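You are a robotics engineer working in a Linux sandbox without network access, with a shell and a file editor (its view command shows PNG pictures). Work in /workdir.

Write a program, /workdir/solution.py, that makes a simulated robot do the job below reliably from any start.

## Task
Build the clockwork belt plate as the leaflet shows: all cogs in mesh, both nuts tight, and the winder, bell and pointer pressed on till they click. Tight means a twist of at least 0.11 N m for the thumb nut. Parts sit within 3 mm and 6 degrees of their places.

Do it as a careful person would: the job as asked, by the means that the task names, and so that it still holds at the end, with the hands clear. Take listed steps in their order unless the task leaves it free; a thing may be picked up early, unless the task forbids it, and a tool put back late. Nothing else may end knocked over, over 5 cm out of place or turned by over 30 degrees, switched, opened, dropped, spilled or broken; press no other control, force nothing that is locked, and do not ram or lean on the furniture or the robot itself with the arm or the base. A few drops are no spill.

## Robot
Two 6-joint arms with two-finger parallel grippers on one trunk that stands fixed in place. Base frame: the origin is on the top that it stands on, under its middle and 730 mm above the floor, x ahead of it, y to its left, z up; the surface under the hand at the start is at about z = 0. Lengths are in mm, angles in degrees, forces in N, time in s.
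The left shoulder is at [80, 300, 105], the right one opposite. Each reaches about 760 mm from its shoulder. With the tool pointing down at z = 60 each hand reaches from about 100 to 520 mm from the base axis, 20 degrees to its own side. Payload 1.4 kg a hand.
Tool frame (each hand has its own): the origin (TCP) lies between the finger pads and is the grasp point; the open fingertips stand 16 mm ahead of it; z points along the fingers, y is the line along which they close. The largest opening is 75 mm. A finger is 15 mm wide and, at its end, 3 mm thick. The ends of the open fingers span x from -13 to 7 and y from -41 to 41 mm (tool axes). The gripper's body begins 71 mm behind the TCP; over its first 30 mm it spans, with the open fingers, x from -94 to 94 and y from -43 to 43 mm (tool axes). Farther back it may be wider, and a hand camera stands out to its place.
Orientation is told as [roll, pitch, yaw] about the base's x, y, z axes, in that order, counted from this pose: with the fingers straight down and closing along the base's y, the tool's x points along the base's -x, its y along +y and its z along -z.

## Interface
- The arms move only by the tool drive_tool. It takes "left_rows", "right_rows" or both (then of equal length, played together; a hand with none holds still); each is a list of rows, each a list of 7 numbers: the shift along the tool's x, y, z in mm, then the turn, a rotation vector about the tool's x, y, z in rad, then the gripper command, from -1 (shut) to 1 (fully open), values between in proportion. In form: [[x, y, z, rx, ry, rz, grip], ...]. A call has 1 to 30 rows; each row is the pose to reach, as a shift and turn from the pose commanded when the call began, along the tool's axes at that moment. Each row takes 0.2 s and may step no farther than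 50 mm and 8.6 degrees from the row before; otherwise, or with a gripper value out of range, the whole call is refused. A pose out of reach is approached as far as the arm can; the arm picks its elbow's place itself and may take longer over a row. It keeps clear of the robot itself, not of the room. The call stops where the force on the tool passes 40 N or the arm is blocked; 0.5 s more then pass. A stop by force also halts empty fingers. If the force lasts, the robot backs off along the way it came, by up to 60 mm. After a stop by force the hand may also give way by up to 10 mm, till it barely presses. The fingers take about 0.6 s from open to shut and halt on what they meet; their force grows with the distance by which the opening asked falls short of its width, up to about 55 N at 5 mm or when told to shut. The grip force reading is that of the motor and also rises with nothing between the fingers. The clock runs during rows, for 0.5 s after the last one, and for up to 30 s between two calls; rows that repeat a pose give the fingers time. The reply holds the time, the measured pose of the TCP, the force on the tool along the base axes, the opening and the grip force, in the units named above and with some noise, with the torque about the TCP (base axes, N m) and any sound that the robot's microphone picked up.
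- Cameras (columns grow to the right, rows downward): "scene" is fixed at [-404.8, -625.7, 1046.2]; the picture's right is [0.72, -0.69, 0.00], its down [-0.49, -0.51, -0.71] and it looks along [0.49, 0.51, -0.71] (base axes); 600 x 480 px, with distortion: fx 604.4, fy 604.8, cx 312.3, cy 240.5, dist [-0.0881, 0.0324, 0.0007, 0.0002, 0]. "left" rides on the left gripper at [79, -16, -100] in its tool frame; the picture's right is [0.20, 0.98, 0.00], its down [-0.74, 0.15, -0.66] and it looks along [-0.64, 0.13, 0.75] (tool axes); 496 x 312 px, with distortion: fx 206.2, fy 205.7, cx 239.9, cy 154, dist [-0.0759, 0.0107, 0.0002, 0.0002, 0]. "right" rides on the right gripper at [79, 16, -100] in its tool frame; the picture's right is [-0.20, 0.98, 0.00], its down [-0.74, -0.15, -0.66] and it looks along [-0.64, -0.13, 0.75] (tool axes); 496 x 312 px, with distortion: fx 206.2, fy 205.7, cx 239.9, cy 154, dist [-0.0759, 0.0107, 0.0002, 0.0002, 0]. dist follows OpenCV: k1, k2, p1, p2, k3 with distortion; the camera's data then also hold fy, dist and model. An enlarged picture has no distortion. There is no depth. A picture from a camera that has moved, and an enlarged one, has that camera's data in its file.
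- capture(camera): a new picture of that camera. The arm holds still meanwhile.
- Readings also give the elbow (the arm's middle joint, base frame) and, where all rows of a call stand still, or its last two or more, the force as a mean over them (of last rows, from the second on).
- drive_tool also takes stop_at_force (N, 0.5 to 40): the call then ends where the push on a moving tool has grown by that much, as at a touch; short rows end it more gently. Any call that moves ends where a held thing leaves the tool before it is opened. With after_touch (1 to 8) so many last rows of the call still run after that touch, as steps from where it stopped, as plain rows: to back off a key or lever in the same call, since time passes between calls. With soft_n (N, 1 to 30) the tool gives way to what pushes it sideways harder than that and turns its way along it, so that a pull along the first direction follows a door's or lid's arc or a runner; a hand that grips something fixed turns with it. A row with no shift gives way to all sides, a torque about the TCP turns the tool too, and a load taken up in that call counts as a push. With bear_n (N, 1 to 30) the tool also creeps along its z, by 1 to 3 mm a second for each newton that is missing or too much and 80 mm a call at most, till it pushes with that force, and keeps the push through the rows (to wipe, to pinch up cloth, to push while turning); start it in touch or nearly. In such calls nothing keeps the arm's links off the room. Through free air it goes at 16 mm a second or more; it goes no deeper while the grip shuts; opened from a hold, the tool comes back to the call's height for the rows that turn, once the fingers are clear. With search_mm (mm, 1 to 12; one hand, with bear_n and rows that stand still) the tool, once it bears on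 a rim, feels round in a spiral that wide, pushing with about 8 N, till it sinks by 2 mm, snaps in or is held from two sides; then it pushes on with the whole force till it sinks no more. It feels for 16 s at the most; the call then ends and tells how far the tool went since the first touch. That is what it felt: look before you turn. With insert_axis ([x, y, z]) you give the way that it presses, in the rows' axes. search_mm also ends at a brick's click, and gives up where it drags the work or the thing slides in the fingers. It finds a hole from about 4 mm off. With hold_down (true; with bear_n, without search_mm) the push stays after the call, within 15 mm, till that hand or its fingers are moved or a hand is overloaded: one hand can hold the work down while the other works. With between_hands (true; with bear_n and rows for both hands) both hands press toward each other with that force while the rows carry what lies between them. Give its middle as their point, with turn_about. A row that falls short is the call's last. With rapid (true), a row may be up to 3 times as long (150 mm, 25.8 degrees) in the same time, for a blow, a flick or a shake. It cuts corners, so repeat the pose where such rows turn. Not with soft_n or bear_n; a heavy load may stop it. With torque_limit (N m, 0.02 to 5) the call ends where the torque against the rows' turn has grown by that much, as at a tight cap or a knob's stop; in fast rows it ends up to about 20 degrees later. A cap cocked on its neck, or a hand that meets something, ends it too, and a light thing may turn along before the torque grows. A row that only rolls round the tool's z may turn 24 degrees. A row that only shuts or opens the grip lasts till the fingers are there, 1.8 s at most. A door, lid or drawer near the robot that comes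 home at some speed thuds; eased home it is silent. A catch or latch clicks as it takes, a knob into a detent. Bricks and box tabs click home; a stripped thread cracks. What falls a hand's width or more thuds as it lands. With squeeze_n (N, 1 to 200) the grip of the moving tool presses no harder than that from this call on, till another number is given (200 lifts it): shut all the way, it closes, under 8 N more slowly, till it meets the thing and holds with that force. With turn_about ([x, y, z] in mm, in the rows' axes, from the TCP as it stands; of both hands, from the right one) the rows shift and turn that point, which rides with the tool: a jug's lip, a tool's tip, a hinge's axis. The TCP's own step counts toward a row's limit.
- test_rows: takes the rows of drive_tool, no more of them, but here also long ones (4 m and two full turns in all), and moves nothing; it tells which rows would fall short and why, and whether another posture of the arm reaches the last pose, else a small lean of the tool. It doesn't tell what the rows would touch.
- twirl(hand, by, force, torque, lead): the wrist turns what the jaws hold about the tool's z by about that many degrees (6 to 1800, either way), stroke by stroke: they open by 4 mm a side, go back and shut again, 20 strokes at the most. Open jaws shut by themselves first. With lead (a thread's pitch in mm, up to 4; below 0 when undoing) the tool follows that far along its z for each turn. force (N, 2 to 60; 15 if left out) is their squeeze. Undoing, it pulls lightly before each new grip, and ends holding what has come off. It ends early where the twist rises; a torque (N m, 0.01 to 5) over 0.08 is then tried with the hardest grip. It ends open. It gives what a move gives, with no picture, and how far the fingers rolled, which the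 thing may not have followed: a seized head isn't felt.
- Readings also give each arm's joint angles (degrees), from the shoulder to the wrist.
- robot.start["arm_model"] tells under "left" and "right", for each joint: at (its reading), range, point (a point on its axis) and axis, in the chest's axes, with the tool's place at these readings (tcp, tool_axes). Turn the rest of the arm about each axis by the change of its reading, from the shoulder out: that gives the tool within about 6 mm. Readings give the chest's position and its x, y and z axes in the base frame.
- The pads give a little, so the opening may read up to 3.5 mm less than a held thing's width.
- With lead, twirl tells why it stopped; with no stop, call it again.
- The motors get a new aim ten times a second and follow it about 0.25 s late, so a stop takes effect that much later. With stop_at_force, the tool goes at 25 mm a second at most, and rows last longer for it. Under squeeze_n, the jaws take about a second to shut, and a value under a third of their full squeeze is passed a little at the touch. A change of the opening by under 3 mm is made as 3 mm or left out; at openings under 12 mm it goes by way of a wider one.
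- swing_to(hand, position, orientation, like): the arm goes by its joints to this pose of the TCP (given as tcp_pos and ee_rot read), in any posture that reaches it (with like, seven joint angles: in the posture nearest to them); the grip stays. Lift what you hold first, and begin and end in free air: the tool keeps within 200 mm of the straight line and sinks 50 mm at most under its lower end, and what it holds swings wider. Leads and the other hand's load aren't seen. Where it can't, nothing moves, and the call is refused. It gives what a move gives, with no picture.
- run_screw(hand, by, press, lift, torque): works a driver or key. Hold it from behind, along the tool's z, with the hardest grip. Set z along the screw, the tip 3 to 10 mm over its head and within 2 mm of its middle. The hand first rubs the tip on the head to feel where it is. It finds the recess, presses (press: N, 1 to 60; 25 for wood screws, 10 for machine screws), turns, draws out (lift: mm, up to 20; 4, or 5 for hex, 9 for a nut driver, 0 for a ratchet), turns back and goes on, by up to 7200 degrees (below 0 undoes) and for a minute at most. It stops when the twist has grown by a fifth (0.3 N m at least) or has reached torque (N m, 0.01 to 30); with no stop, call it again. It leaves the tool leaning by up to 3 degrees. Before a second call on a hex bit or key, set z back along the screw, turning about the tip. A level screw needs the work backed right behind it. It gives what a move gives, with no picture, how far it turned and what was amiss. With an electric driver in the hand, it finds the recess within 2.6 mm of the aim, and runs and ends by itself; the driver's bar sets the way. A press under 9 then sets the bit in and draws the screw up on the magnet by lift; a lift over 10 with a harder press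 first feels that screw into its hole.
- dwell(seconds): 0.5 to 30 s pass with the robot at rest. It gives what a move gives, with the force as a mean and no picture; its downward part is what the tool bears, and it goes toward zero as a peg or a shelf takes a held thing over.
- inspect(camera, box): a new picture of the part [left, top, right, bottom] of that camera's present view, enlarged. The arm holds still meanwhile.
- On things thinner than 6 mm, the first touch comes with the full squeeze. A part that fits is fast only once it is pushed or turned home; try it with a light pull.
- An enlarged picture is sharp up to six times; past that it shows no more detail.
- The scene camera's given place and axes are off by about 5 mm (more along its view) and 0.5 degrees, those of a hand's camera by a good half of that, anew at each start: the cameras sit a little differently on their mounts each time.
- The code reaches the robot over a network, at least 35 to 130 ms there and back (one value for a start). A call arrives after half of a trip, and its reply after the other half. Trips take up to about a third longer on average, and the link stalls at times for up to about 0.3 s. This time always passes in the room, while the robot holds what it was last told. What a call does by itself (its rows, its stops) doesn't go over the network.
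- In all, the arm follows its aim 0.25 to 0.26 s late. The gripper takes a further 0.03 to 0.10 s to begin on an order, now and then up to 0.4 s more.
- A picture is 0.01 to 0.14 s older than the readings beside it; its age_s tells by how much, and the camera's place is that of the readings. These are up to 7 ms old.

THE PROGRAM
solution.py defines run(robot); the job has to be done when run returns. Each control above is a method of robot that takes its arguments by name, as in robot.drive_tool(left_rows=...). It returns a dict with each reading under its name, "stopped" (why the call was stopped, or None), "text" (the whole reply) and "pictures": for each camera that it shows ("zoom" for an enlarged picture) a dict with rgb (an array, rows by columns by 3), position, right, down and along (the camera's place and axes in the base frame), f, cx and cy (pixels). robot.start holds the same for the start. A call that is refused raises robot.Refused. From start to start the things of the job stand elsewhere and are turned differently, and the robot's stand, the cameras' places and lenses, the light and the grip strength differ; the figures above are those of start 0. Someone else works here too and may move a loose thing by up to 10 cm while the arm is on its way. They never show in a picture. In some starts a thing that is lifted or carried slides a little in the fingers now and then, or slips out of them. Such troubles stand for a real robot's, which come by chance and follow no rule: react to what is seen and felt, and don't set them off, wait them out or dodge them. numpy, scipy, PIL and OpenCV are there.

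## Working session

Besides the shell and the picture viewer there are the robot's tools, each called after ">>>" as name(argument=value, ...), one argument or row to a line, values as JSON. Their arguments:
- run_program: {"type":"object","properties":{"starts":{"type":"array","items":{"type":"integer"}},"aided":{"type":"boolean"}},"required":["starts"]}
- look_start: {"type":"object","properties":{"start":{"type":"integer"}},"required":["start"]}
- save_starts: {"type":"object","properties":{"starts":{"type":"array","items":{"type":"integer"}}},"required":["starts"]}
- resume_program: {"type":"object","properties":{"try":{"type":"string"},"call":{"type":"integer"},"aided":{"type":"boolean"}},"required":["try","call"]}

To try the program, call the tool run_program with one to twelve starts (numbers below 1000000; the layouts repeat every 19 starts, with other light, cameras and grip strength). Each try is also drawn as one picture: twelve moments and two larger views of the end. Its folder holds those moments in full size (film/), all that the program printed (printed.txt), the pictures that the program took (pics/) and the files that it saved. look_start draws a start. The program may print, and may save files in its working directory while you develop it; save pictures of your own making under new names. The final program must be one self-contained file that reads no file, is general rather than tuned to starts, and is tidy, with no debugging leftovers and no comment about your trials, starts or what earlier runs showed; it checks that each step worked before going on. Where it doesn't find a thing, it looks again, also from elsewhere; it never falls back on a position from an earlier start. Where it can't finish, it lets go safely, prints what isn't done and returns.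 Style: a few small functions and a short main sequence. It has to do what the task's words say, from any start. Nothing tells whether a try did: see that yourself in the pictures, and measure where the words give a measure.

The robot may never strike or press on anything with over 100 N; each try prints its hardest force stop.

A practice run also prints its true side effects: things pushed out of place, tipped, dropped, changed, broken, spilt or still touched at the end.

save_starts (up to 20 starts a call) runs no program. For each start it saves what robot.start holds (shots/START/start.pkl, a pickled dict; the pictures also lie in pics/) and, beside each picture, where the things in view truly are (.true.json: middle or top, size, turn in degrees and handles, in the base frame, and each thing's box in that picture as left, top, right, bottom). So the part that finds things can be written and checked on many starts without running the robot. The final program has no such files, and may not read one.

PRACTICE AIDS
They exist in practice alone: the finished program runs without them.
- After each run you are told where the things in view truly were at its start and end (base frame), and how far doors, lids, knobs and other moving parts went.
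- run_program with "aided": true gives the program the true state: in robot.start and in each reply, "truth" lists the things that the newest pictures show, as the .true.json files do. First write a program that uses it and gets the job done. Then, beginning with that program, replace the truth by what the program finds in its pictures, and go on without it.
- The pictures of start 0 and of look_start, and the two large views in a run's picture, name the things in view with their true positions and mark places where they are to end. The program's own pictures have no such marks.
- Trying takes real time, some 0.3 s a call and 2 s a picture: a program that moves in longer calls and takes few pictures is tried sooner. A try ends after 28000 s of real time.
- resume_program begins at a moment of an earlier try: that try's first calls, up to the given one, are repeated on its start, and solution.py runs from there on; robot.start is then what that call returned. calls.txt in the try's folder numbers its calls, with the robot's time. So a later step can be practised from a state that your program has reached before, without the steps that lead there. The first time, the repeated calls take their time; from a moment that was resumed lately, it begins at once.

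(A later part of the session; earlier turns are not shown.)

```bash
cd /workdir && cat src/c_shape.py src/d_kit.py
```

```text
# ---------------------------------------------------------------- shapes

class Shape:
    """A thing's sharp edges and its round bodies, which have outlines and hide what is behind them."""

    def __init__(self, edges=(), bodies=()):
        self.edges = np.vstack([np.zeros((0, 6)), *edges])  # rows of point and direction
        self.bodies = list(bodies)  # (frame at the foot, lower radius, upper radius, height, smooth)

    def __add__(self, other):
        return Shape([self.edges, other.edges], self.bodies + other.bodies)

    def placed(self, T):
        return Shape([move_edges(T, self.edges)], [(T @ frame, *rest) for frame, *rest in self.bodies])

    def seen_from(self, eye):
        edges = [self.edges]
        for frame, r0, r1, height, smooth in self.bodies:
            x, y, z = apply(inv(frame), eye)
            sine = (r0 + (r1 - r0) * z / height) / (math.hypot(x, y) + 1e-9)
            if smooth and height > 2 and abs(sine) < 1:
                for a in math.atan2(y, x) + np.array([1, -1]) * math.acos(sine):
                    ends = [(r * math.cos(a), r * math.sin(a), h) for r, h in ((r0, 0), (r1, height))]
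                    edges.append(move_edges(frame, path(ends)))
        edges = np.vstack(edges)
        return edges[~self.hides(edges[:, :3], eye)]

    def hides(self, points, eye):
        hidden = np.zeros(len(points), bool)
        for frame, r0, r1, height, _ in self.bodies:
            start = apply(inv(frame), points)
            ray = apply(inv(frame), eye) - start
            ends = np.sort(([0.05, height - 0.05] - start[:, 2:]) / ray[:, 2:], axis=1).clip(0, 1)
            nearest = -(start * ray)[:, :2].sum(axis=1) / (ray[:, :2] ** 2).sum(axis=1)
            inside = start + nearest.clip(*ends.T)[:, None] * ray
            radius = r0 + (r1 - r0) * inside[:, 2] / height
            hidden |= (ends[:, 1] > ends[:, 0]) & (norm(inside[:, :2], axis=1) < radius - 0.05)
        return hidden


def move_edges(T, edges):
    return np.hstack([apply(T, edges[:, :3]), edges[:, 3:] @ T[:3, :3].T])


def path(corners, spacing=1.2):
    edges = []
    for a, b in itertools.pairwise(np.array(corners, float)):
        count = max(1, round(norm(b - a) / spacing))
        edges += [np.r_[a + (b - a) * (k + 0.5) / count, unit(b - a)] for k in range(count)]
    return np.array(edges)


def circle(radius, z):
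    a = np.linspace(0, 2 * np.pi, 12 + 4 * int(radius), endpoint=False)
    return np.column_stack([radius * np.cos(a), radius * np.sin(a), z + 0 * a, -np.sin(a), np.cos(a), 0 * a])


def body(r0, z0, r1, z1, smooth=True):
    return shift(z=z0), r0, r1, z1 - z0, smooth


def sleeve(radius, bottom, top, bore=None):
    rims = [circle(radius, bottom), circle(radius, top)] + ([circle(bore, top)] if bore else [])
    return Shape(rims, [body(radius, bottom, radius, top)])


def match_poses(view, plane, reach, shape, poses, grain=0.6):
    """Slides the shape along a plane's x and y, within reach; gives the best (score, pose) for each pose."""
    grain = max(grain, view.grain(plane[:3, 3]))
    eye, drawings = apply(inv(plane), view.eye), []
    for pose in poses:
        edges = move_edges(inv(plane) @ pose, shape.seen_from(apply(inv(pose), view.eye)))
        start, end = ((eye + (points - eye) * eye[2] / (eye[2] - points[:, 2:]))[:, :2] / grain
                      for points in (edges[:, :3], edges[:, :3] + 0.01 * edges[:, 3:]))
        drawings.append((start.round().astype(int), (unit(end - start) @ [1, 1j]) ** 2))
    steps = int(reach / grain)
    half = min(400, steps + max(abs(spots).max() for spots, _ in drawings) + 3)
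    size = cv2.getOptimalDFTSize(2 * half)
    field = fft.fft2(edge_directions(view, plane @ shift(-half * grain, -half * grain), grain, size))
    results = []
    for pose, (spots, directions) in zip(poses, drawings):
        template = np.zeros((size, size), np.complex64)
        np.add.at(template, tuple(spots.T[::-1] % size), directions / len(spots))
        scores = fft.ifft2(field * fft.fft2(template).conj()).real
        scores = scores[half - steps:half + steps + 1, half - steps:half + steps + 1]
        cell = np.array(np.unravel_index(scores.argmax(), scores.shape))[::-1]
        results.append((scores.max(), shift(*plane[:3, :2] @ (cell - steps) * grain) @ pose))
    return results


def facing(view, point):
    """The plane through a point that is square to the line of sight."""
    up = unit(view.eye - point)
    side = unit(np.cross(view.pose[:3, 1], up))
    plane = shift(*point)
    plane[:3, :3] = np.column_stack([side, np.cross(up, side), up])
    return plane


def edge_directions(view, plane, grain, size):
    """The view, laid flat on a plane, as complex numbers that hold twice the angle of its edges."""
    cells = np.dstack([*np.mgrid[:2 * size, :2 * size][::-1] - 0.5, np.zeros((2 * size, 2 * size))])
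    pixels = view.pixels(apply(plane, cells * grain / 2))
    image = cv2.resize(sample(view.smooth, pixels), (size, size), interpolation=cv2.INTER_AREA)
    shown = cv2.erode(sample(1 - view.covered, pixels[::2, ::2]), np.ones((5, 5)))
    slope = (cv2.Sobel(image, -1, 0, 1) - 1j * cv2.Sobel(image, -1, 1, 0)) / 8
    field = shown * (slope ** 2).sum(axis=2) / ((abs(slope) ** 2).sum(axis=2) + 0.25 ** 2)
    return cv2.GaussianBlur(np.dstack([field.real, field.imag]), (0, 0), 1.0) @ np.array([1, 1j], np.complex64)


def projected(view, shape, pose):
    """The edge points of a shape that the view shows, their pixels and the edges' normals there."""
    edges = move_edges(pose, shape.seen_from(apply(inv(pose), view.eye)))
    pixels = view.pixels(edges[:, :3])
    normals = unit(view.pixels(edges[:, :3] + 0.01 * edges[:, 3:]) - pixels)[:, ::-1] * [1, -1]
    shown = view.shows(pixels + 3 * normals) & view.shows(pixels - 3 * normals)
    for hides in view.screens:
        shown &= ~hides(apply(inv(view.pose), edges[:, :3]))
    return edges[shown, :3], pixels[shown], normals[shown]


def agreement(view, shape, pose):
    """For each edge point that is shown: 1 if the view has such an edge there, about 0 if not."""
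    _, pixels, normals = projected(view, shape, pose)
    if len(pixels) < 12:
        return np.zeros(1)
    steps = np.stack([normals, normals[:, ::-1] * [1, -1]], axis=1)
    slopes = sample(view.smooth, pixels[:, None] + steps) - sample(view.smooth, pixels[:, None] - steps)
    across, along = (slopes ** 2).sum(axis=2).T
    return (across - along) / (across + along + 0.5 ** 2)


def refine(view, shape, guess, doubt, reaches=(1.6, 1.0, 0.6, 0.5)):
    """Fits a pose to the view's edges; doubt is that of the guess, in shift and turn along the world's axes."""
    change, pose = np.zeros(6), guess
    for reach in reaches:
        points, pixels, normals = projected(view, shape, pose)
        if len(points) < 12:
            break
        grain = view.grain(points.mean(axis=0))
        window = max(1.5, reach / grain)
        offsets, strengths = view.edges(pixels, normals, round(window))
        across = np.column_stack([((view.pixels(points + 0.01 * axis) - pixels) * normals).sum(axis=1) / 0.01
                                  for axis in (X, Y, Z)])
        slopes = np.hstack([across, np.radians(np.cross(points - pose[:3, 3], across))])
        wanted, prior = offsets + slopes @ change, np.diag(1 / np.square(doubt))
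        trust = np.minimum(strengths / 0.5, 1) ** 2 * (grain / (0.06 + grain / 5)) ** 2 * min(1, 30 / len(points))
        for _ in range(4):
            weights = trust / (1 + ((wanted - slopes @ change) / (0.5 * window)) ** 2) ** 2
            change = np.linalg.solve(slopes.T * weights @ slopes + prior, slopes.T * weights @ wanted)
        pose = at(turn(change[3:], 1) @ guess, guess[:3, 3] + change[:3])
    return pose
# ---------------------------------------------------------------- the kit

# Places on the plate are told from its middle, with x away from the robot and z from the table.
BOARD_TOP, BAR_STAND, PLATE_TOP, WASHER_TOP, BAR_TOP = 9.0, 19.0, 19.5, 19.8, 52.5
BOARD_MIDDLE, BOARD_HALF = np.array([52.0, 0.5]), np.array([165.0, 430.0])
FIXTURES = [(75, -247, 5, 19)] + [(137 + x, y, 6, 19) for x in (-13, 13) for y in (-56, 56)]  # x, y, radius, top
PINS = {"left post": (31, 86.5, 63.0), "right post": (31, -65.5, 63.0),
        "back left": (31, 49.5, 52.9), "back middle": (31, 4, 52.9), "back right": (31, -29, 52.9),
        "front left": (-14.26, 54.21, 48.0), "front middle": (-13.82, -36.95, 48.0),
        "front right": (-18.05, -77.21, 48.0)}
BAR_MIDDLE = 10.5
CAPS = "winder", "bell", "pointer"


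@dataclass
class Hold:
    """Where the fingers may take a part."""
    width: float
    height: float  # over its foot: of the fingertips if it stands, of the pads' middle if it lies
    yaws: tuple = tuple(range(0, 360, 15))


@dataclass(eq=False)
class Part:
    name: str
    kind: str
    shape: Shape
    radius: float
    height: float
    hold: Hold
    pin: str
    seat: float  # height of its foot once it is fitted
    period: float = 0  # the turn after which it looks alike; 0 if it is round
    yaw_step: float = 360
    lying_holds: tuple = ()
    pose: np.ndarray = None  # while it is loose and its place is known
    yaw: float = None  # on the plate, once it is on its pin
    fast: bool = False  # it was felt or heard to go home
    fitted: bool = False  # and was seen there, too
    unseen: int = 0  # looks in a row that did not show it on its pin
    setbacks: int = 0

    @property
    def on_pin(self):
        return self.yaw is not None

    def solids(self):
        """Its bodies, those of a cog with their teeth."""
        teeth = 5.2 * (self.kind == "cog")
        return [(frame, r0 + teeth * (not smooth), r1 + teeth * (not smooth), height, smooth)
                for frame, r0, r1, height, smooth in self.shape.bodies]

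    def hull(self):
        """Points on which it may rest."""
        rims = [apply(frame, circle(radius, z)[::2, :3]) for frame, r0, r1, height, _ in self.solids
                for radius, z in ((r0, 0), (r1, height))]
        return np.vstack([self.shape.edges[::3, :3], *rims])

    def home(self, yaw):
        """Its pose on the plate."""
        x, y, _ = PINS[self.pin]
        return shift(x, BAR_MIDDLE if self.kind == "bar" else y, self.seat) @ turn(Z, yaw)

    @property
    def drop(self):
        """How far it goes down its pin."""
        return PINS[self.pin][2] - self.seat


def plate_shape():
    shape = Shape()
    for name, (x, y, top) in PINS.items():
        pin = Shape([circle(1.82, top), circle(2.98, top - 1.37)], [body(2.98, WASHER_TOP, 2.98, top - 1.37)])
        if "post" not in name:
            pin += Shape([circle(8.04, WASHER_TOP)])
        shape += pin.placed(shift(x, y))
    for x, y in (-43.0, 92.48), (-46.96, 0.39), (-44.99, -91.58), (43.05, -93.52):
        shape += Shape([circle(2.02, 19.7)]).placed(shift(x, y))
    return shape


def wheel(teeth, top):
    pitch = 1.25 * teeth
    root = pitch - 3.05
    flank = np.array([(root + 0.3, 1.38 + 0.017 * teeth, top), (pitch - 0.3, 1.2 + 0.017 * teeth, top),
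                      (pitch + 2.15, 0.5, top)])
    gap = move_edges(turn(Z, 180 / teeth), path([(root, -1.2, top), (root, 1.2, top)]))
    tooth = np.vstack([path(flank, 1.6), path(flank * [1, -1, 1], 1.6), path([flank[2], flank[2] * [1, -1, 1]]), gap])
    return Shape([move_edges(turn(Z, 360 * k / teeth), tooth) for k in range(teeth)],
                 [body(root, top - 6, root, top, smooth=False)])


def cog(name, wheels, height, pin, seat=WASHER_TOP):
    """A cog from its wheels, each as (teeth, top), the largest first."""
    teeth, deck = wheels[0][0], max(top for _, top in wheels)
    shape = sleeve(8, deck, height - 0.15, 3.12)
    for count, top in wheels:  # the teeth of a wheel under the largest one don't show
        shape += wheel(count, top) if top >= wheels[0][1] else Shape([], wheel(count, top).bodies)
    return Part(name, "cog", shape, 1.25 * teeth + 2.2, height, Hold(16, deck + 1.5), pin, seat, 360 / teeth, 90 / teeth)


def spacer(name, kind, height, grip_height, pin, seat):
    shape = Shape([circle(7, 0.4), circle(7, height - 0.4), circle(3.15, height - 1)], [body(7, 0.4, 7, height - 1)])
    return Part(name, kind, shape, 7, height, Hold(14, grip_height), pin, seat)


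def bridge_bar():
    shape = Shape([path([(9, 88, 5), (9, -88, 5), (-9, -88, 5), (-9, 88, 5), (9, 88, 5)], 2.5)])
    for x, y, _ in PINS.values():
        if x > 0:
            shape += Shape([circle(3.6, 5)]).placed(shift(y=y - BAR_MIDDLE))
    for y in range(-80, 81, 10):
        shape += Shape([], [body(8.9, 0, 8.9, 5, smooth=False)]).placed(shift(y=y))
    return Part("bridge bar", "bar", shape, 88, 5, Hold(18, -2.5, (90, 270)), "left post", BAR_TOP - 5, 360, 1.5)


def thumb_nut(pin):
    shape = sleeve(11.7, 3.7, 13, 3.25) + Shape([], [body(7, 0, 7, 3.7, smooth=False)])
    return Part("thumb nut", "nut", shape, 12, 13, Hold(23.5, 3.5), pin, BAR_TOP)


def pointer():
    tail = [path([(7, 2.55 * s, 2.3), (19.5, 0.3 * s, 2.3)]) for s in (1, -1)]
    shape = sleeve(7, 0, 10.2) + Shape([circle(5.1, 13), *tail], [body(7, 10.2, 5.1, 13)])
    hold = Hold(14, 3.5, (0, 15, 30, 150, 165, 180, 195, 210, 330, 345))  # the tail shows between the fingers
    return Part("red pointer", "pointer", shape, 21, 13, hold, "front right", 38.0, 360, 12)


def bell():
    shape = Shape([circle(16.9, 0), circle(14, 14)], [body(16.9, 0, 16.9, 9), body(16.9, 9, 14, 14, smooth=False)])
    return Part("silver bell", "bell", shape, 17, 18, Hold(34, 1.5), "front middle", 38.0)


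def winder():
    wing = sleeve(9.7, -2, 2, 4.42) + Shape([circle(4.42, -2)])
    shape = sum((wing.placed(shift(0, y, 22.8) @ turn(Y, 90)) for y in (-10.05, 10.05)), sleeve(6, 0, 10.9))
    return Part("butterfly winder", "winder", shape, 33, 33, Hold(39.5, 19, (0, 180)), "front left", 38.0, 360, 7,
                (Hold(39.5, 22.8, (0, 180)), Hold(12, 3.5, tuple(range(0, 360, 9)))))


def leaflet():
    """The parts, in the order of the leaflet's steps."""
    return [spacer("cream collar", "collar", 10, 2, "back middle", WASHER_TOP),
            cog("large gold cog", [(24, 6)], 18, "front left"),
            cog("copper double cog", [(20, 16), (12, 6)], 26, "back left"),
            cog("gold double cog", [(16, 6), (10, 16)], 26, "back right"),
            cog("middle silver cog", [(16, 6)], 16, "back middle", WASHER_TOP + 10),
            cog("single copper cog", [(20, 6)], 18, "front middle"),
            cog("small silver cog", [(12, 6)], 18, "front right"),
            spacer("black pillar", "pillar", 28, 19, "left post", PLATE_TOP),
            spacer("black pillar", "pillar", 28, 19, "right post", PLATE_TOP),
            bridge_bar(), thumb_nut("left post"), thumb_nut("right post"), winder(), bell(), pointer()]
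```

```bash
cd /workdir && cat src/e_arm.py src/f_find.py
```

```text
# ---------------------------------------------------------------- arms

# How far each joint trails its aim as it turns down and up its scale, at first guess.
TRAIL = np.array([[-0.45, -1.4, -0.8, -0.7, -0.75, -0.65], [0.45, 0.9, 0.8, 0.75, 0.75, 0.65]])
SURE_RUN = np.array([0.5, 2.6, 0.8, 0.8, 0.5, 0.5])  # a shorter run may leave a joint stuck
NOT_WORTH_IT = np.array([0.08, 0.1, 0.1, 0.15, 0.2, 0.3])  # no joint turns back for less
RUN_UP = np.array([0.7, 0, 0, 0, 1.5, 1.2])  # keeps the joints sliding that a descent leaves at rest
STIFFNESS = np.array([80, 80, 80, 10, 10, 10.0])  # of the joints, in N m a radian
CRUISE, RISE = 115.0, 19.0
ASIDE, REST = np.array([-145, 25, 77, 78, 90, 0.0]), np.array([-145, 50, 52, 68, 90, 0.0])  # out of the scene's view
FINGERTIP = np.array([7.0, 0, 16])
# A finger, from its root to its tip: the tool's z, the x of its back and its thickness.
FINGER = np.array([(-70, -94, 32), (-55, -94, 30), (-40, -62, 22), (-22, -43, 12), (-11.2, -32, 7.6), (16, -5, 2.8)])


def finger_at(z):
    return np.interp(z, FINGER[:, 0], FINGER[:, 1]), np.interp(z, FINGER[:, 0], FINGER[:, 2])


def finger_outline(opening):
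    edges = np.vstack([path([(7, 2.97, 15), (7, 7.64, -11.2), (7, 12, -22)]),
                       path([(7, 0.9, 15.7), (7, 1.5, 16), (7, 2.1, 16), (7, 2.7, 15.6)], 0.15)])
    edges[:, 1] += opening / 2
    return Shape([edges, edges * [1, -1, 1, 1, -1, 1]])


def behind_fingers(points, mount, opening):
    """Which points, given in the camera's frame, the gripper hides."""
    along = np.geomspace(0.01, 0.8, 40)[:, None, None]
    x, y, z = apply(mount, points * (1 - along * 130 / np.maximum(norm(points, axis=1, keepdims=True), 130))).T
    far = apply(mount, unit(points) * np.linspace(60, 150, 40)[:, None, None]).T
    nearer = np.linspace(60, 150, 40) < norm(points, axis=1, keepdims=True)
    x, y, z = (np.hstack([a, np.where(nearer, b, 99)]) for a, b in zip((x, y, z), far))
    back, thickness = finger_at(z)
    side = abs(y) - opening / 2
    return ((x < 7.4) & (x > back) & (z < 16.4) & (((side > -0.4) & (side < thickness + 0.4)) | (z < -58))).any(axis=1)


class Arm:
    """One arm. Its poses are true ones: the readings, corrected by what its camera has seen."""

    def __init__(self, robot, hand):
        self.robot, self.hand, self.opening, self.clicks = robot, hand, 75.0, 0
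        self.note(robot.start)
        self.trails = np.array([TRAIL, TRAIL + [0, 0, 0, 0.9, 0, 0]])  # with the hand open and shut
        self.lens = inv(tool_reading(robot.start, hand)) @ camera_pose(robot.start["pictures"][hand])
        self.plate_sightings, self.finger_sightings = [], []
        self.grip = None  # the pose of what it holds, in the tool's frame
        self.source = None  # the tool's pose where it took that
        self.set_errors(np.zeros(15))
        self.sync()

    def note(self, reply):
        self.reply, self.q = reply, inverse(self.hand, tool_reading(reply, self.hand))
        self.clicks += bool(re.search("heard:.*(snap|click)", reply.get("text", "")))

    def set_errors(self, errors):
        self.errors, self.offsets = errors, errors[:6]
        self.stand = shift(*errors[6:8]) @ turn(Z, errors[8])
        self.mount = self.lens @ from_vector(errors[9:])

    def pose_at(self, q):
        return self.stand @ forward(self.hand, q + self.offsets)

    def joints_for(self, pose):
        return inverse(self.hand, inv(self.stand) @ pose) - self.offsets

    @property
    def pose(self):
        return self.pose_at(self.q)

    @property
    def eye(self):
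        return apply(self.pose, self.mount[:3, 3])

    @property
    def width(self):
        return self.reply[self.hand + "_grip_width"]

    @property
    def parked(self):
        return abs(self.goal - REST).max() < 5

    def fit_errors(self):
        """Finds the joints' and the camera's errors from where the plate and the fingers were seen."""
        def misfit(errors):
            self.set_errors(errors)
            gaps = [to_vector(inv(self.pose_at(q)) @ camera @ inv(self.mount)) / [0.7, 0.7, 0.7, 0.25, 0.25, 0.3]
                    for q, camera in self.plate_sightings]
            gaps += [(apply(self.mount, tip) - FINGERTIP) / 0.4 for tip in self.finger_sightings]
            return np.concatenate([*gaps, errors / [2, 2, 2, 2, 2, 2, 10, 10, 0.7, 3, 3, 3, 0.3, 0.3, 0.3]])
        self.set_errors(least_squares(misfit, self.errors, loss="soft_l1").x)

    def sync(self):
        """Makes the present pose the commanded one, as after a call that moved it by its own rule."""
        T = forward(self.hand, self.q)
        angles = Rotation.from_matrix((T @ DOWN)[:3, :3]).as_euler("xyz", degrees=True)
        self.aim = self.goal = self.command = self.q
        self.note(self.robot.swing_to(hand=self.hand, position=T[:3, 3].tolist(), orientation=angles.tolist()))

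    def rows(self, aims):
        start = inv(forward(self.hand, self.command))
        steps = [to_vector(start @ forward(self.hand, aim)) for aim in aims]
        return {self.hand + "_rows": [np.r_[step[:3], np.radians(step[3:]), self.opening / 37.5 - 1].tolist()
                                      for step in steps]}

    def strain(self, q, force):
        """How far the soft joints have to aim ahead for the fingertips to push with this force."""
        tips = [apply(self.pose_at(q + step), 8 * Z) for step in np.vstack([np.zeros(6), 0.01 * np.eye(6)])]
        return (np.array(tips[1:]) - tips[0]) @ force / 10 * math.degrees(1) ** 2 / STIFFNESS

    def send(self, aims, push=0.0, **options):
        """Drives through these joint aims, a row each, bearing down with a push."""
        self.aim, pushes = aims[-1], np.broadcast_to(push, len(aims))
        commands = [aim + self.strain(aim, -Z * push) if push else aim for aim, push in zip(aims, pushes)]
        for first in range(0, len(aims), 30):
            self.note(self.robot.drive_tool(**self.rows(commands[first:first + 30]), **options))
            self.command = commands[first:first + 30][-1]
            if self.reply["stopped"] or "out of reach" in self.reply["text"]:
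                reason = self.reply["stopped"] or "out of reach"
                self.sync()
                raise Stopped(f"the {self.hand} arm stopped: {reason}")

    def move(self, route, speed=35.0, spin=7.5, rest=1, learn=0.3, **options):
        """Takes the joints through a route, aiming ahead by their friction; speed and spin are those of a row."""
        aims, run, rapid, trail = [self.aim], np.zeros(6), spin > 8, self.trails[int(self.opening == 0)]
        for goal in route:
            lead, run = aims[-1] - self.goal, goal - self.goal
            moving = (run * lead > 0) | (abs(run) > NOT_WORTH_IT)
            turning = moving & ((run * lead <= 0) | (abs(lead) < TRAIL[1] / 4))
            lead = np.where(turning, np.where(run > 0, trail[1], trail[0]), lead)
            start, self.goal = self.goal + lead, np.where(moving, goal, self.goal)
            count = row_count(self.hand, start, self.goal + lead, speed, spin)
            aims += list(np.linspace(start, self.goal + lead, 1 + count)[int(rapid or not turning.any()):])
        self.send(aims[1:] + aims[-1:] * rest, rapid=rapid, **options)
        for side, sliding in enumerate((run < -SURE_RUN, run > SURE_RUN)):
            trail[side] += learn * sliding * np.clip(self.aim - self.q - trail[side], -0.7, 0.7)

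    def slide(self, pose, speed=5.0, rest=1):
        """Goes straight to a pose close by."""
        start = self.pose_at(self.goal)
        step = to_vector(inv(start) @ pose)
        count = 1 + int(norm(step) / 12)
        route = [self.joints_for(start @ from_vector(step * (k + 1) / count)) for k in range(count)]
        self.move(route, speed, rest=rest, learn=0)

    def lift(self, height, speed=12.0):
        self.slide(shift(z=height) @ self.pose_at(self.goal), speed, rest=0)

    def approach(self, goal, points=(FINGERTIP,), tolerance=1.0, tries=4):
        """Comes down to a pose with a run-up, again and again till these points of the tool are in place."""
        q = self.joints_for(goal)
        start = self.joints_for(shift(z=RISE) @ goal) - RUN_UP
        for _ in range(tries):
            self.move([start, q], speed=7, learn=np.array([0.5, 0.85, 0.5, 0.4, 0.4, 0.4]))
            print("   gap", apply(self.pose, np.array(points)) - apply(goal, np.array(points)), self.q - q, q - start)
            gaps = apply(self.pose, np.array(points)) - apply(goal, np.array(points))
            if norm(gaps * [1, 1, 0.4], axis=1).max() < tolerance:
                return

    def raised(self, pose, height=CRUISE):
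        """The pose at that height at least, leaning outwards as far as the arm needs it to."""
        position = np.r_[pose[:2, 3], max(height, pose[2, 3])]
        hinge = np.cross(unit((position - arm_base(self.hand)) * [1, 1, 0]), Z)
        options = [self.joints_for(at(turn(hinge, lean) @ pose, position)) for lean in range(0, 61, 3)]
        return max(options, key=lambda q: min(slack(q), 6))

    def travel(self, q):
        """Goes up, across and down to these joint angles."""
        start, end = ASIDE if self.parked else self.raised(self.pose_at(self.goal)), self.raised(self.pose_at(q))
        across = [self.raised(self.pose_at(between), CRUISE - 3) for between in np.linspace(start, end, 4)[1:-1]]
        self.move([start, *across, end, q])

    def park(self):
        if not self.parked:
            start = self.raised(self.pose_at(self.goal))
            self.move([start, np.r_[min(start[0], 20), ASIDE[1:]], ASIDE, REST], speed=42, rest=0)

    def set_opening(self, opening, **options):
        self.opening = min(75.0, opening)
        self.send([self.aim] * 2, **options)

    def look(self, points, grain=0.25):
        """A view of the points by the hand's camera, with pixels about that wide."""
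        time.sleep(0.2)
        camera = self.pose @ self.mount
        depth = apply(inv(camera), points)[:, 2].mean()
        zoom = np.clip(depth / grain / self.robot.start["pictures"][self.hand]["f"], 1, 6)
        view = photograph(self.robot, self.hand, camera, points, zoom)
        view.screens.append(functools.partial(behind_fingers, mount=self.mount, opening=self.width))
        return view


def row_count(hand, start, end, speed, spin):
    poses = [forward(hand, q) for q in np.linspace(start, end, 5)]
    steps = np.array([to_vector(inv(a) @ b) for a, b in itertools.pairwise(poses)])
    return max(1, math.ceil(4 * max(norm(steps[:, :3], axis=1).max() / speed, norm(steps[:, 3:], axis=1).max() / spin)))
# ---------------------------------------------------------------- finding things

SURE = 0.5  # the share of its edges that a thing has to show
ON_ITS_SIDE = shift(-14, 0, 8.4) @ turn(Y, 102)  # how the winder lies


def ground(bench, points, margin=0.0):
    """The height of the table, the board, the plate or the leaflet under each point."""
    local = apply(inv(bench.board), points)[..., :2]
    height = np.where((abs(local - BOARD_MIDDLE) < BOARD_HALF + margin).all(axis=-1), BOARD_TOP, 0)
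    height = np.where((abs(apply(inv(bench.plate), points)[..., :2]) < [56, 105]).all(axis=-1), PLATE_TOP, height)
    return np.maximum(height, np.where(abs(local[..., 1]) < 215, (local[..., 0] - 226) / 0.79, 0))


def grid(low, high, pitch):
    """The middles of cells no wider than pitch that fill a rectangle."""
    counts = np.ceil((np.array(high) - low) / pitch).astype(int)
    return [np.r_[low + (np.array(cell) + 0.5) * (np.array(high) - low) / counts, 0] for cell in np.ndindex(*counts)]


def corners(low, high):
    return np.array(list(itertools.product(*zip(low, high))), float)


def best_matches(matches, count):
    return [pose for _, pose in sorted(matches, key=lambda match: -match[0])[:count]]


def find_plate(view, shape, guesses, reach, yaws, doubt):
    """The plate's pose near one of the guesses, and the share of its edges that is seen."""
    matches = []
    for guess in guesses:
        plane = guess @ shift(z=30) if reach > 15 else facing(view, apply(guess, 30 * Z))
        matches += match_poses(view, plane, reach, shape, [guess @ turn(Z, yaw) for yaw in yaws], 0.7)
    if reach > 15:
        return find_plate(view, shape, best_matches(matches, 2), 8, np.arange(-2, 2.1, 0.5), doubt)
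    pose = refine(view, shape, best_matches(matches, 1)[0], doubt, (2.5, 2, 1.5, 1, 0.7, 0.6))
    return pose, agreement(view, shape, pose).mean()


def resting_poses(part, bench, spot, reach):
    """The ways a part may rest near a spot: flat, or across the board's edge."""
    offset = apply(inv(bench.board), spot)[:2] - BOARD_MIDDLE
    rests = [shift(z=BAR_STAND if part.kind == "bar" else min(BOARD_TOP, ground(bench, spot)))]
    for axis in 0, 1:
        if part.kind != "bar" and abs(abs(offset[axis]) - BOARD_HALF[axis]) < reach + 10:
            hinge = np.cross(Z, bench.board[:3, axis]) * np.sign(offset[axis])
            rests += [shift(z=5) @ turn(hinge, angle) for angle in ((-28, 28) if part.kind == "winder" else (12, 21))]
    yaws = np.arange(0, part.period or 1, part.yaw_step)
    if part.kind == "bar":
        yaws = heading(bench.board) + np.arange(-6, 7, part.yaw_step)
    posture = ON_ITS_SIDE if part.kind == "winder" else np.eye(4)
    return [shift(*spot[:2]) @ rest @ turn(Z, yaw) @ posture for rest in rests for yaw in yaws]


def has_colour(view, part, pose):
    """Tells the three small round parts apart, which have the same outline from above."""
    if part.kind not in ("collar", "pillar", "pointer"):
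        return True
    axis = np.linspace(0.1, 1, 6) * part.height
    points = np.vstack([circle(5.2, z)[:, :3] for z in axis])
    red, green, blue = np.median(sample(view.rgb, view.pixels(apply(pose, points))[None])[0], axis=0) + 5
    if red > 1.7 * green and red > 1.7 * blue and red > 60:
        return part.kind == "pointer"
    return green > 50 if part.kind == "collar" else green < 100 and part.kind == "pillar"


def best_fit(view, part, poses, doubt):
    """Refines the poses and gives the one that shows most of the part's edges, with that share."""
    best = None, 0.0
    for pose in poses:
        if part.name == "gold double cog":  # its two wheels line up only twice in a turn
            pose = refine(view, part.shape, pose, doubt)
            pose = max((pose @ turn(Z, k * part.period) for k in range(8)),
                       key=lambda T: agreement(view, part.shape, T).mean())
        pose = refine(view, part.shape, pose, doubt)
        share = agreement(view, part.shape, pose).mean()
        if share > best[1]:
            best = pose, share
    return best


def afloat(bench, part, pose):
    """How far a part at this pose is over what it should rest on; the board's edge is only roughly known."""
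    if part.kind == "bar" and pose[2, 3] > BAR_STAND - 5:
        return pose[2, 3] - BAR_STAND
    points = apply(pose, part.hull)
    return np.clip(0, *((points[:, 2] - ground(bench, points, margin)).min() for margin in (5, -5)))


def find_part(view, part, bench, spots, reach, doubt):
    """The pose of a loose part within reach of one of the spots, and the share of its edges that is seen."""
    matches = []
    for spot in spots:
        poses = resting_poses(part, bench, spot, reach)
        middle = np.r_[spot[:2], poses[0][2, 3] + min(part.height / 2, 8)]
        if view.shows(view.pixels(middle + corners([-reach, -reach, 0], [reach, reach, 0]) * 0.7)).any():
            found = match_poses(view, shift(*middle), reach, part.shape, poses)
            matches += sorted(found, key=lambda match: -match[0])[:1 if reach > 15 else 3]
    poses = best_matches(matches, 8)
    if reach > 15:
        return find_part(view, part, bench, [centre(part, pose) for pose in poses], 12, doubt)
    poses = [along_sight(view.eye, pose, -afloat(bench, part, pose)) for pose in poses
             if ground(bench, pose[:3, 3]) <= PLATE_TOP]
    return best_fit(view, part, [pose for pose in poses if has_colour(view, part, pose)], doubt)


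def centre(part, pose):
    return apply(pose, Z * (part.height / 2 if part.kind == "winder" else 0))


def cover(view, shape, pose):
    """Takes a thing that is known out of the search."""
    outline = cv2.convexHull(view.pixels(apply(pose, shape.edges[:, :3])).astype(np.int32))
    cv2.fillConvexPoly(view.covered, outline, 1)
    cv2.polylines(view.covered, [outline], True, 1, 3)


def find_held(view, part, expected, doubt=(3, 3, 3, 4, 4, 15), pitch_axis=None):
    """The pose of a part that is close to where it is expected, and the share of its edges that is seen."""
    yaws = np.arange(-2, 2) * part.yaw_step if part.kind in ("cog", "bar") else [0]
    poses = [expected @ turn(Z, yaw) for yaw in yaws]
    if pitch_axis is not None:
        poses = [at(turn(pitch_axis, pitch) @ pose, pose[:3, 3]) for pose in poses for pitch in (-9, 0, 9)]
    plane = facing(view, apply(expected, part.height / 2 * Z))
    return best_fit(view, part, best_matches(match_poses(view, plane, 8, part.shape, poses, 0.4), 3), doubt)
```

```bash
cd /workdir && cat src/g_bench.py src/h_plan.py
```

```text
# ---------------------------------------------------------------- the bench

SEARCH_AREA = np.array([-290, -400]), np.array([235, 400])  # round the plate


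class Bench:
    """The arms, the plate and the parts, as far as they are known."""

    def __init__(self, robot):
        self.robot, self.parts = robot, leaflet()
        self.scene = camera_pose(robot.start["pictures"]["scene"])
        self.plate = self.board = None  # the board's things are told from the plate's first pose
        self.plate_lost = True
        self.missed = []  # (name, spot) for each part that a close look did not find
        self.arms = [Arm(robot, hand) for hand in SIDE]

    def landmarks(self):
        """The plate's shape with the parts that are on it; of a cog only the hub, as it may turn."""
        shape = plate_shape()
        for part in self.parts:
            if part.fitted:
                edges = part.shape.edges
                edges = edges[norm(edges[:, :2], axis=1) < 8.1] if part.kind == "cog" else edges
                shape += Shape([edges], part.solids).placed(part.home(part.yaw))
        return shape

    def columns(self, without):
        """Upright cylinders (x, y, radius, top) round everything but one part."""
        rows = [(*apply(self.board, np.array([x, y, 0]))[:2], radius, top) for x, y, radius, top in FIXTURES]
        bodies = plate_shape().placed(self.plate).bodies
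        for part in self.parts:
            pose = self.plate @ part.home(part.yaw) if part.on_pin else part.pose
            if part is not without and pose is not None:
                bodies += Shape([], part.solids).placed(pose).bodies
        for frame, r0, r1, height, _ in bodies:
            middle, level, radius = apply(frame, height / 2 * Z), abs(frame[2, 2]), max(r0, r1)
            slant = math.sqrt(max(0, 1 - level ** 2))
            rows.append((*middle[:2], radius + slant * height / 2, middle[2] + level * height / 2 + slant * radius))
        return np.array(rows)


def scene_view(bench, frame, low, high, zoom):
    return photograph(bench.robot, "scene", bench.scene, apply(frame, corners([*low, 0], [*high, 50])), zoom)


def survey(bench):
    """Finds the plate and the loose parts with the scene camera, the arms swung aside."""
    for arm in bench.arms:
        arm.park()
    shape, doubt = bench.landmarks(), [10, 10, 10, 0.5, 0.5, 3]
    if bench.plate is None:
        view = scene_view(bench, np.eye(4), [160, -440], [460, 440], 3)
        guesses = [shift(*spot) for spot in grid([220, -330], [400, 330], 95)]
        seen, _ = find_plate(view, shape, guesses, 50, range(-12, 13, 2), doubt)
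        view = scene_view(bench, levelled(seen), *SEARCH_AREA, 5)
        seen, share = find_plate(view, shape, [levelled(seen)], 30, [-2, 0, 2], doubt)
        if share < SURE - 0.15:
            raise Trouble("the plate is not found")
        bench.plate = bench.board = levelled(seen)
        bench.scene = view.pose = bench.plate @ inv(seen) @ view.pose
    else:
        view = scene_view(bench, bench.board, *SEARCH_AREA, 5)
        follow_plate(bench, view, shape)
    bench.plate_lost = False
    cover(view, shape, bench.plate)
    search(bench, view, [part for part in bench.parts if not part.on_pin],
           [apply(bench.board, spot) for spot in grid(*SEARCH_AREA, 90)], bench.missed)


def follow_plate(bench, view, shape):
    """Finds the plate anew if it has been moved; the arms then have to learn their errors again."""
    doubt = [10, 10, 0.5, 0.1, 0.1, 3]
    if find_plate(view, shape, [bench.plate], 10, [-2, 0, 2], doubt)[1] < SURE - 0.15:
        guesses = [bench.plate @ shift(*spot) for spot in grid([-130, -130], [130, 130], 90)]
        seen, share = find_plate(view, shape, guesses, 50, range(-30, 31, 2), doubt)
        if share > SURE - 0.1:
            bench.plate = levelled(seen)
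            for arm in bench.arms:
                arm.plate_sightings.clear()


def twins(part, parts):
    """A double cog looks much like the single one of its size."""
    return [other for other in parts
            if other is not part and not other.on_pin and other.kind == "cog" == part.kind and other.radius == part.radius]


def search(bench, view, parts, spots, missed=()):
    """Looks for the parts in a view, those with most edges first, and notes where they are."""
    waiting, doubt = sorted(parts, key=lambda part: -len(part.shape.edges)), [3, 3, 1, 3, 3, 10]
    while waiting:
        part = waiting.pop(0)
        pose, share = (None, 0) if part.pose is None else find_part(view, part, bench, [centre(part, part.pose)], 12, doubt)
        if share < SURE + 0.1:
            pose, share = find_part(view, part, bench, spots, 48, doubt)
        if share < SURE:
            continue
        options = [(share, part, pose)]
        for twin in twins(part, waiting):
            twin_pose, twin_share = find_part(view, twin, bench, [centre(part, pose)], 14, doubt)
            options.append((twin_share, twin, twin_pose))
        _, found, pose = max(options, key=lambda option: option[0])
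        cover(view, found.shape, pose)
        if any(name == found.name and norm(spot - pose[:3, 3]) < 12 for name, spot in missed):
            waiting.insert(0, part)
            continue
        found.pose = pose
        if found is not part:
            waiting[waiting.index(found)] = part


def sight_plate(bench, arm, reaches=(7, 30), held=None):
    """A view by the hand's camera and the plate's pose in it."""
    shape = bench.landmarks()
    view = arm.look(apply(bench.plate, shape.edges[:, :3]), 0.33)
    if held:
        load = Shape([], held.solids).placed(inv(arm.mount) @ arm.grip)
        view.screens.append(lambda points: load.hides(points, np.zeros(3)))
    for reach in reaches:
        yaws, doubt = (range(-8, 9, 2), [10, 10, 10, 4, 4, 4]) if reach > 15 else ([0], [3, 3, 3, 0.5, 0.5, 0.7])
        pose, share = find_plate(view, shape, [bench.plate], reach, yaws, doubt)
        if share > SURE - 0.1:
            return view, pose
    bench.plate_lost = True
    raise Trouble("the plate is not seen")


def sight_fingers(arm):
    shape = finger_outline(arm.width)
    view = arm.look(apply(arm.pose, shape.edges[:, :3]), 0.18)
    view.screens.clear()
    (_, pose), = match_poses(view, facing(view, apply(arm.pose, FINGERTIP)), 9, shape, [arm.pose], 0.4)
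    pose = refine(view, shape, pose, [4, 4, 4, 0.2, 0.2, 0.2], (1.6, 1, 0.6, 0.4, 0.3))
    if agreement(view, shape, pose).mean() > SURE:
        arm.finger_sightings.append(apply(inv(view.pose) @ pose, FINGERTIP))


def calibrate(bench, arm):
    """Looks at the plate and at the fingers from several postures, to learn the arm's errors."""
    offset = (bench.plate[:3, 3] + [15, 0, 0] - arm_base(arm.hand)) * [1, 1, 0]
    bearing = math.degrees(math.atan2(offset[1], offset[0]))
    spot = shift(*arm_base(arm.hand)[:2], CRUISE - 10) @ turn(Z, bearing) @ shift(min(norm(offset), 430))
    arm.opening = 56.0
    for x, y, yaw, lean in (-30, 0, 0, 8), (0, -20, 50, 5), (0, 20, -50, 5), (10, 0, 15, 30), (-60, 0, -15, 0):
        q = arm.raised(spot @ shift(x, y) @ turn(Y, -lean) @ turn(Z, yaw) @ DOWN, 0)
        arm.move([q]) if arm.plate_sightings else arm.travel(q)
        with contextlib.suppress(Trouble):
            view, seen = sight_plate(bench, arm, [20 if arm.plate_sightings else 50])
            arm.plate_sightings.append((arm.q, bench.plate @ inv(seen) @ view.pose))
        if len(arm.finger_sightings) < 3:
            sight_fingers(arm)
        arm.fit_errors()
    if len(arm.plate_sightings) < 3:
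        arm.plate_sightings.clear()
        raise Trouble(f"the {arm.hand} camera does not find the plate")
    bench.plate_lost = False


def take_over(bench, arm):
    """Clears the bench for this arm."""
    for other in bench.arms:
        if other is not arm:
            other.park()
    if not arm.plate_sightings:
        calibrate(bench, arm)
# ---------------------------------------------------------------- planning

SIGHT = unit(FINGERTIP - [79, 0, -100])  # from the hand's camera to the fingertips
SPARE = 6.0  # between each open finger and the part that it comes down to
TIP_CORNERS = np.array([(-5, 0, 16), (7, 0, 16.0)])


@functools.cache
def hand_points(opening):
    """Points on the fingers, the gripper's body and the camera, in the tool's frame."""
    points = []
    for z in 16, 12, 8, 4, 0, -5, -11, -16, -22, -30, -40, -55, -70:
        back, thickness = finger_at(z)
        points += [(x, side * (opening / 2 + y), z) for x in np.linspace(back, 7, 3 + int((7 - back) / (7 - z / 5)))
                   for y in (0, thickness) for side in (1, -1)]
    points += itertools.product((-94, -50, -10, 30), (-45, 0, 45), (-71, -110, -170))
    points += itertools.product((64, 94), (-30, 0, 30), (-86, -114))
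    return np.array(points, float)


def clearance(bench, columns, pose, opening):
    """The room that the hand has to spare at this pose, at most 6 mm; below 0 it may touch something."""
    local = hand_points(round(opening))
    points, lever = apply(pose, local), norm(local[:, [0, 2]] - [0, 16], axis=1)
    floor = points[:, 2] - 0.035 * np.maximum(lever - 8, 0)
    if (floor < ground(bench, points, 2)).any():
        return -1.0
    near = columns[norm(columns[:, :2] - pose[:2, 3], axis=1) < 200 + columns[:, 2]]
    gaps = norm(points[:, None, :2] - near[:, :2], axis=2) - near[:, 2] - 1.5 - 0.03 * lever[:, None]
    return np.where(floor[:, None] > near[:, 3] + 0.6, 6, gaps).min(initial=6)


def effort(bench, arm, columns, pose, rise, opening):
    """How awkward it is to come down to this pose from that much higher; infinite if it can't be done."""
    q = arm.joints_for(pose)
    room = slack(q)
    room = min(room, slack(arm.joints_for(shift(z=rise) @ pose))) if room > 3 else room
    spare = clearance(bench, columns, pose, opening) if room > 3 else -1
    if spare < 0:
        return math.inf
    grazing = max(0, math.degrees(math.acos(-pose[2, :3] @ SIGHT)) - 34)  # a flat view tells depth badly
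    return 0.04 * abs(q[5]) + 0.05 * abs(q[4] - 90) + max(0, 8 - room) + 1.5 * (6 - spare) + (grazing / 14) ** 2


@functools.cache
def hand_at(height, yaw, lean):
    """The tool's pose in a part's frame, with its lower fingertip corner at that height."""
    pose = turn(Z, yaw) @ turn(Y, -lean) @ DOWN @ shift(z=-11)
    return shift(z=height - apply(pose, TIP_CORNERS)[:, 2].min()) @ pose


def astride(bench, grasp, point, width):
    """The tool, turned like this, with its fingertips as far down past a point as the ground lets them; or None."""
    up = unit(grasp[2, :3] * [1, 0, 1])
    grasp = at(grasp, point) @ shift(-1 + 5.5 * np.clip(up[0] / 0.3, -1, 1), 0, -16)
    tips = apply(grasp, corners([-5, -width / 2 - SPARE - 3, 16], [7, width / 2 + SPARE + 3, 16]))
    depth = min(7, (tips[:, 2] - ground(bench, tips) - 0.1).min() / (grasp[2, :3] @ up))
    return grasp @ shift(*-depth * up) if depth > 1.8 else None


def grasps(bench, part, pose):
    """Ways to hold a part that is at this pose, as (cost, the tool's pose, the width held)."""
    lying, chance = tilt(pose) > 60, np.random.default_rng(part.setbacks)
    leans = (0, 8, 16, 24, 32, -8, -16)
    if lying:
        leans = [s * lean for lean in (45, 51, 57, 60, 63, 66, 72, 80, 90, 102, 115, 130) for s in (1, -1)]
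    for hold in part.lying_holds if lying else [part.hold]:
        for yaw, lean in itertools.product(hold.yaws, leans):
            grasp, cost = pose @ hand_at(hold.height, yaw, lean), 0.1 * abs(lean) + 6 * (part.kind == "nut" and lean != 0)
            if grasp[2, 2] > -0.68 or lying and abs(grasp[2, 1]) > 0.45:
                continue
            if lying:
                grasp, cost = astride(bench, grasp, apply(pose, hold.height * Z), hold.width), 10 * abs(grasp[2, 1])
            if grasp is not None:  # after a setback other ways come first
                yield cost + chance.uniform(0, min(6, 3 * part.setbacks)), grasp, hold.width


class Errand:
    """A part that is to be taken to any one of some poses, coming down to it from that much higher."""

    def __init__(self, bench, part, targets, rise):
        self.bench, self.part, self.targets, self.rise = bench, part, targets, rise
        self.columns, self.known, self.planned = bench.columns(part), {}, targets[0]

    def target(self, arm, grip, width):
        """The easiest target for the part if it is held like this: (effort, pose)."""
        key = arm.hand, width, *grip.round(2).flat
            costs = [effort(self.bench, arm, self.columns, target @ inv(grip), self.rise, width + 7)
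                     for target in self.targets]
            self.known[key] = min(costs), self.targets[int(np.argmin(costs))]

    def destination(self, arm):
        """The target that suits the part as it is held now, or else the one that was planned."""
        cost, target = self.target(arm, arm.grip, arm.width)
        return target if cost < math.inf else self.planned

    def grasp(self, arm, pose):
        """The easiest way to take the part from this pose: (effort in all, the tool's pose, the width held)."""
        options = [(cost + effort(self.bench, arm, self.columns, grasp, 22, width + 2 * SPARE), grasp, width)
                   for cost, grasp, width in grasps(self.bench, self.part, pose)]
        best = math.inf, None, None
        for cost, grasp, width in sorted(options, key=lambda option: option[0])[:60]:
            if cost < best[0]:
                cost += self.target(arm, inv(grasp) @ pose, width)[0]
                best = min(best, (cost, grasp, width), key=lambda option: option[0])
        return best

    def best_arm(self, pose):
        """The arm for which it is easiest: (effort, arm)."""
        return min(((self.grasp(arm, pose)[0] + 4 * arm.parked, arm) for arm in self.bench.arms),
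                   key=lambda option: option[0])


def mounting(bench, part):
    """The errand of putting a part on its pin; the winder is turned its way only once it is there."""
    yaws = {"bar": [0], "pointer": [-90]}.get(part.kind, range(0, 360, 15))
    return Errand(bench, part, [bench.plate @ part.home(yaw) for yaw in yaws], part.drop + 3 + RISE)


def free_places(bench, part):
    """For each free spot on the board, the nearest to the robot first, the poses in which a part may lie there."""
    columns, posture = bench.columns(part), ON_ITS_SIDE if part.kind == "winder" else np.eye(4)
    spots = [apply(bench.board, spot) + BOARD_TOP * Z for spot in grid([-85, -330], [130, 330], 30)]
    spots = [spot for spot in spots
             if (norm(columns[:, :2] - spot[:2], axis=1) - columns[:, 2]).min() > part.radius + 14
             and (ground(bench, spot + circle(part.radius + 12, 0)[:, :3]) == BOARD_TOP).all()]
    return [[shift(*spot) @ turn(Z, yaw) @ posture for yaw in range(0, 360, 15)]
            for spot in sorted(spots, key=lambda spot: norm((spot - [270, 0, 0]) * [1, 0.5, 0]))[:30]]


def plan_relay(bench, part):
    """An arm and an errand that bring a part to a place from which one of the arms can mount it."""
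    onward, options = mounting(bench, part), []
    for targets in free_places(bench, part):
        costs = [onward.best_arm(target)[0] for target in (targets[::2] if part.period == 360 else targets[:1])]
        if min(costs) < math.inf:
            targets = targets[::2] if part.period == 360 else targets
            errand = Errand(bench, part, [target for target, cost in zip(targets, itertools.cycle(costs))
                                          if cost < min(costs) + 4], 22)
            cost, arm = errand.best_arm(part.pose)
            if cost < math.inf:
                options.append((cost + min(costs), arm, errand))
        if len(options) > 3:
            break
    if not options:
        bench.missed.append((part.name, part.pose[:3, 3]))
        part.pose = None
        raise Trouble(f"there is no way to bring the {part.name} within reach")
    return min(options, key=lambda option: option[0])[1:]
```

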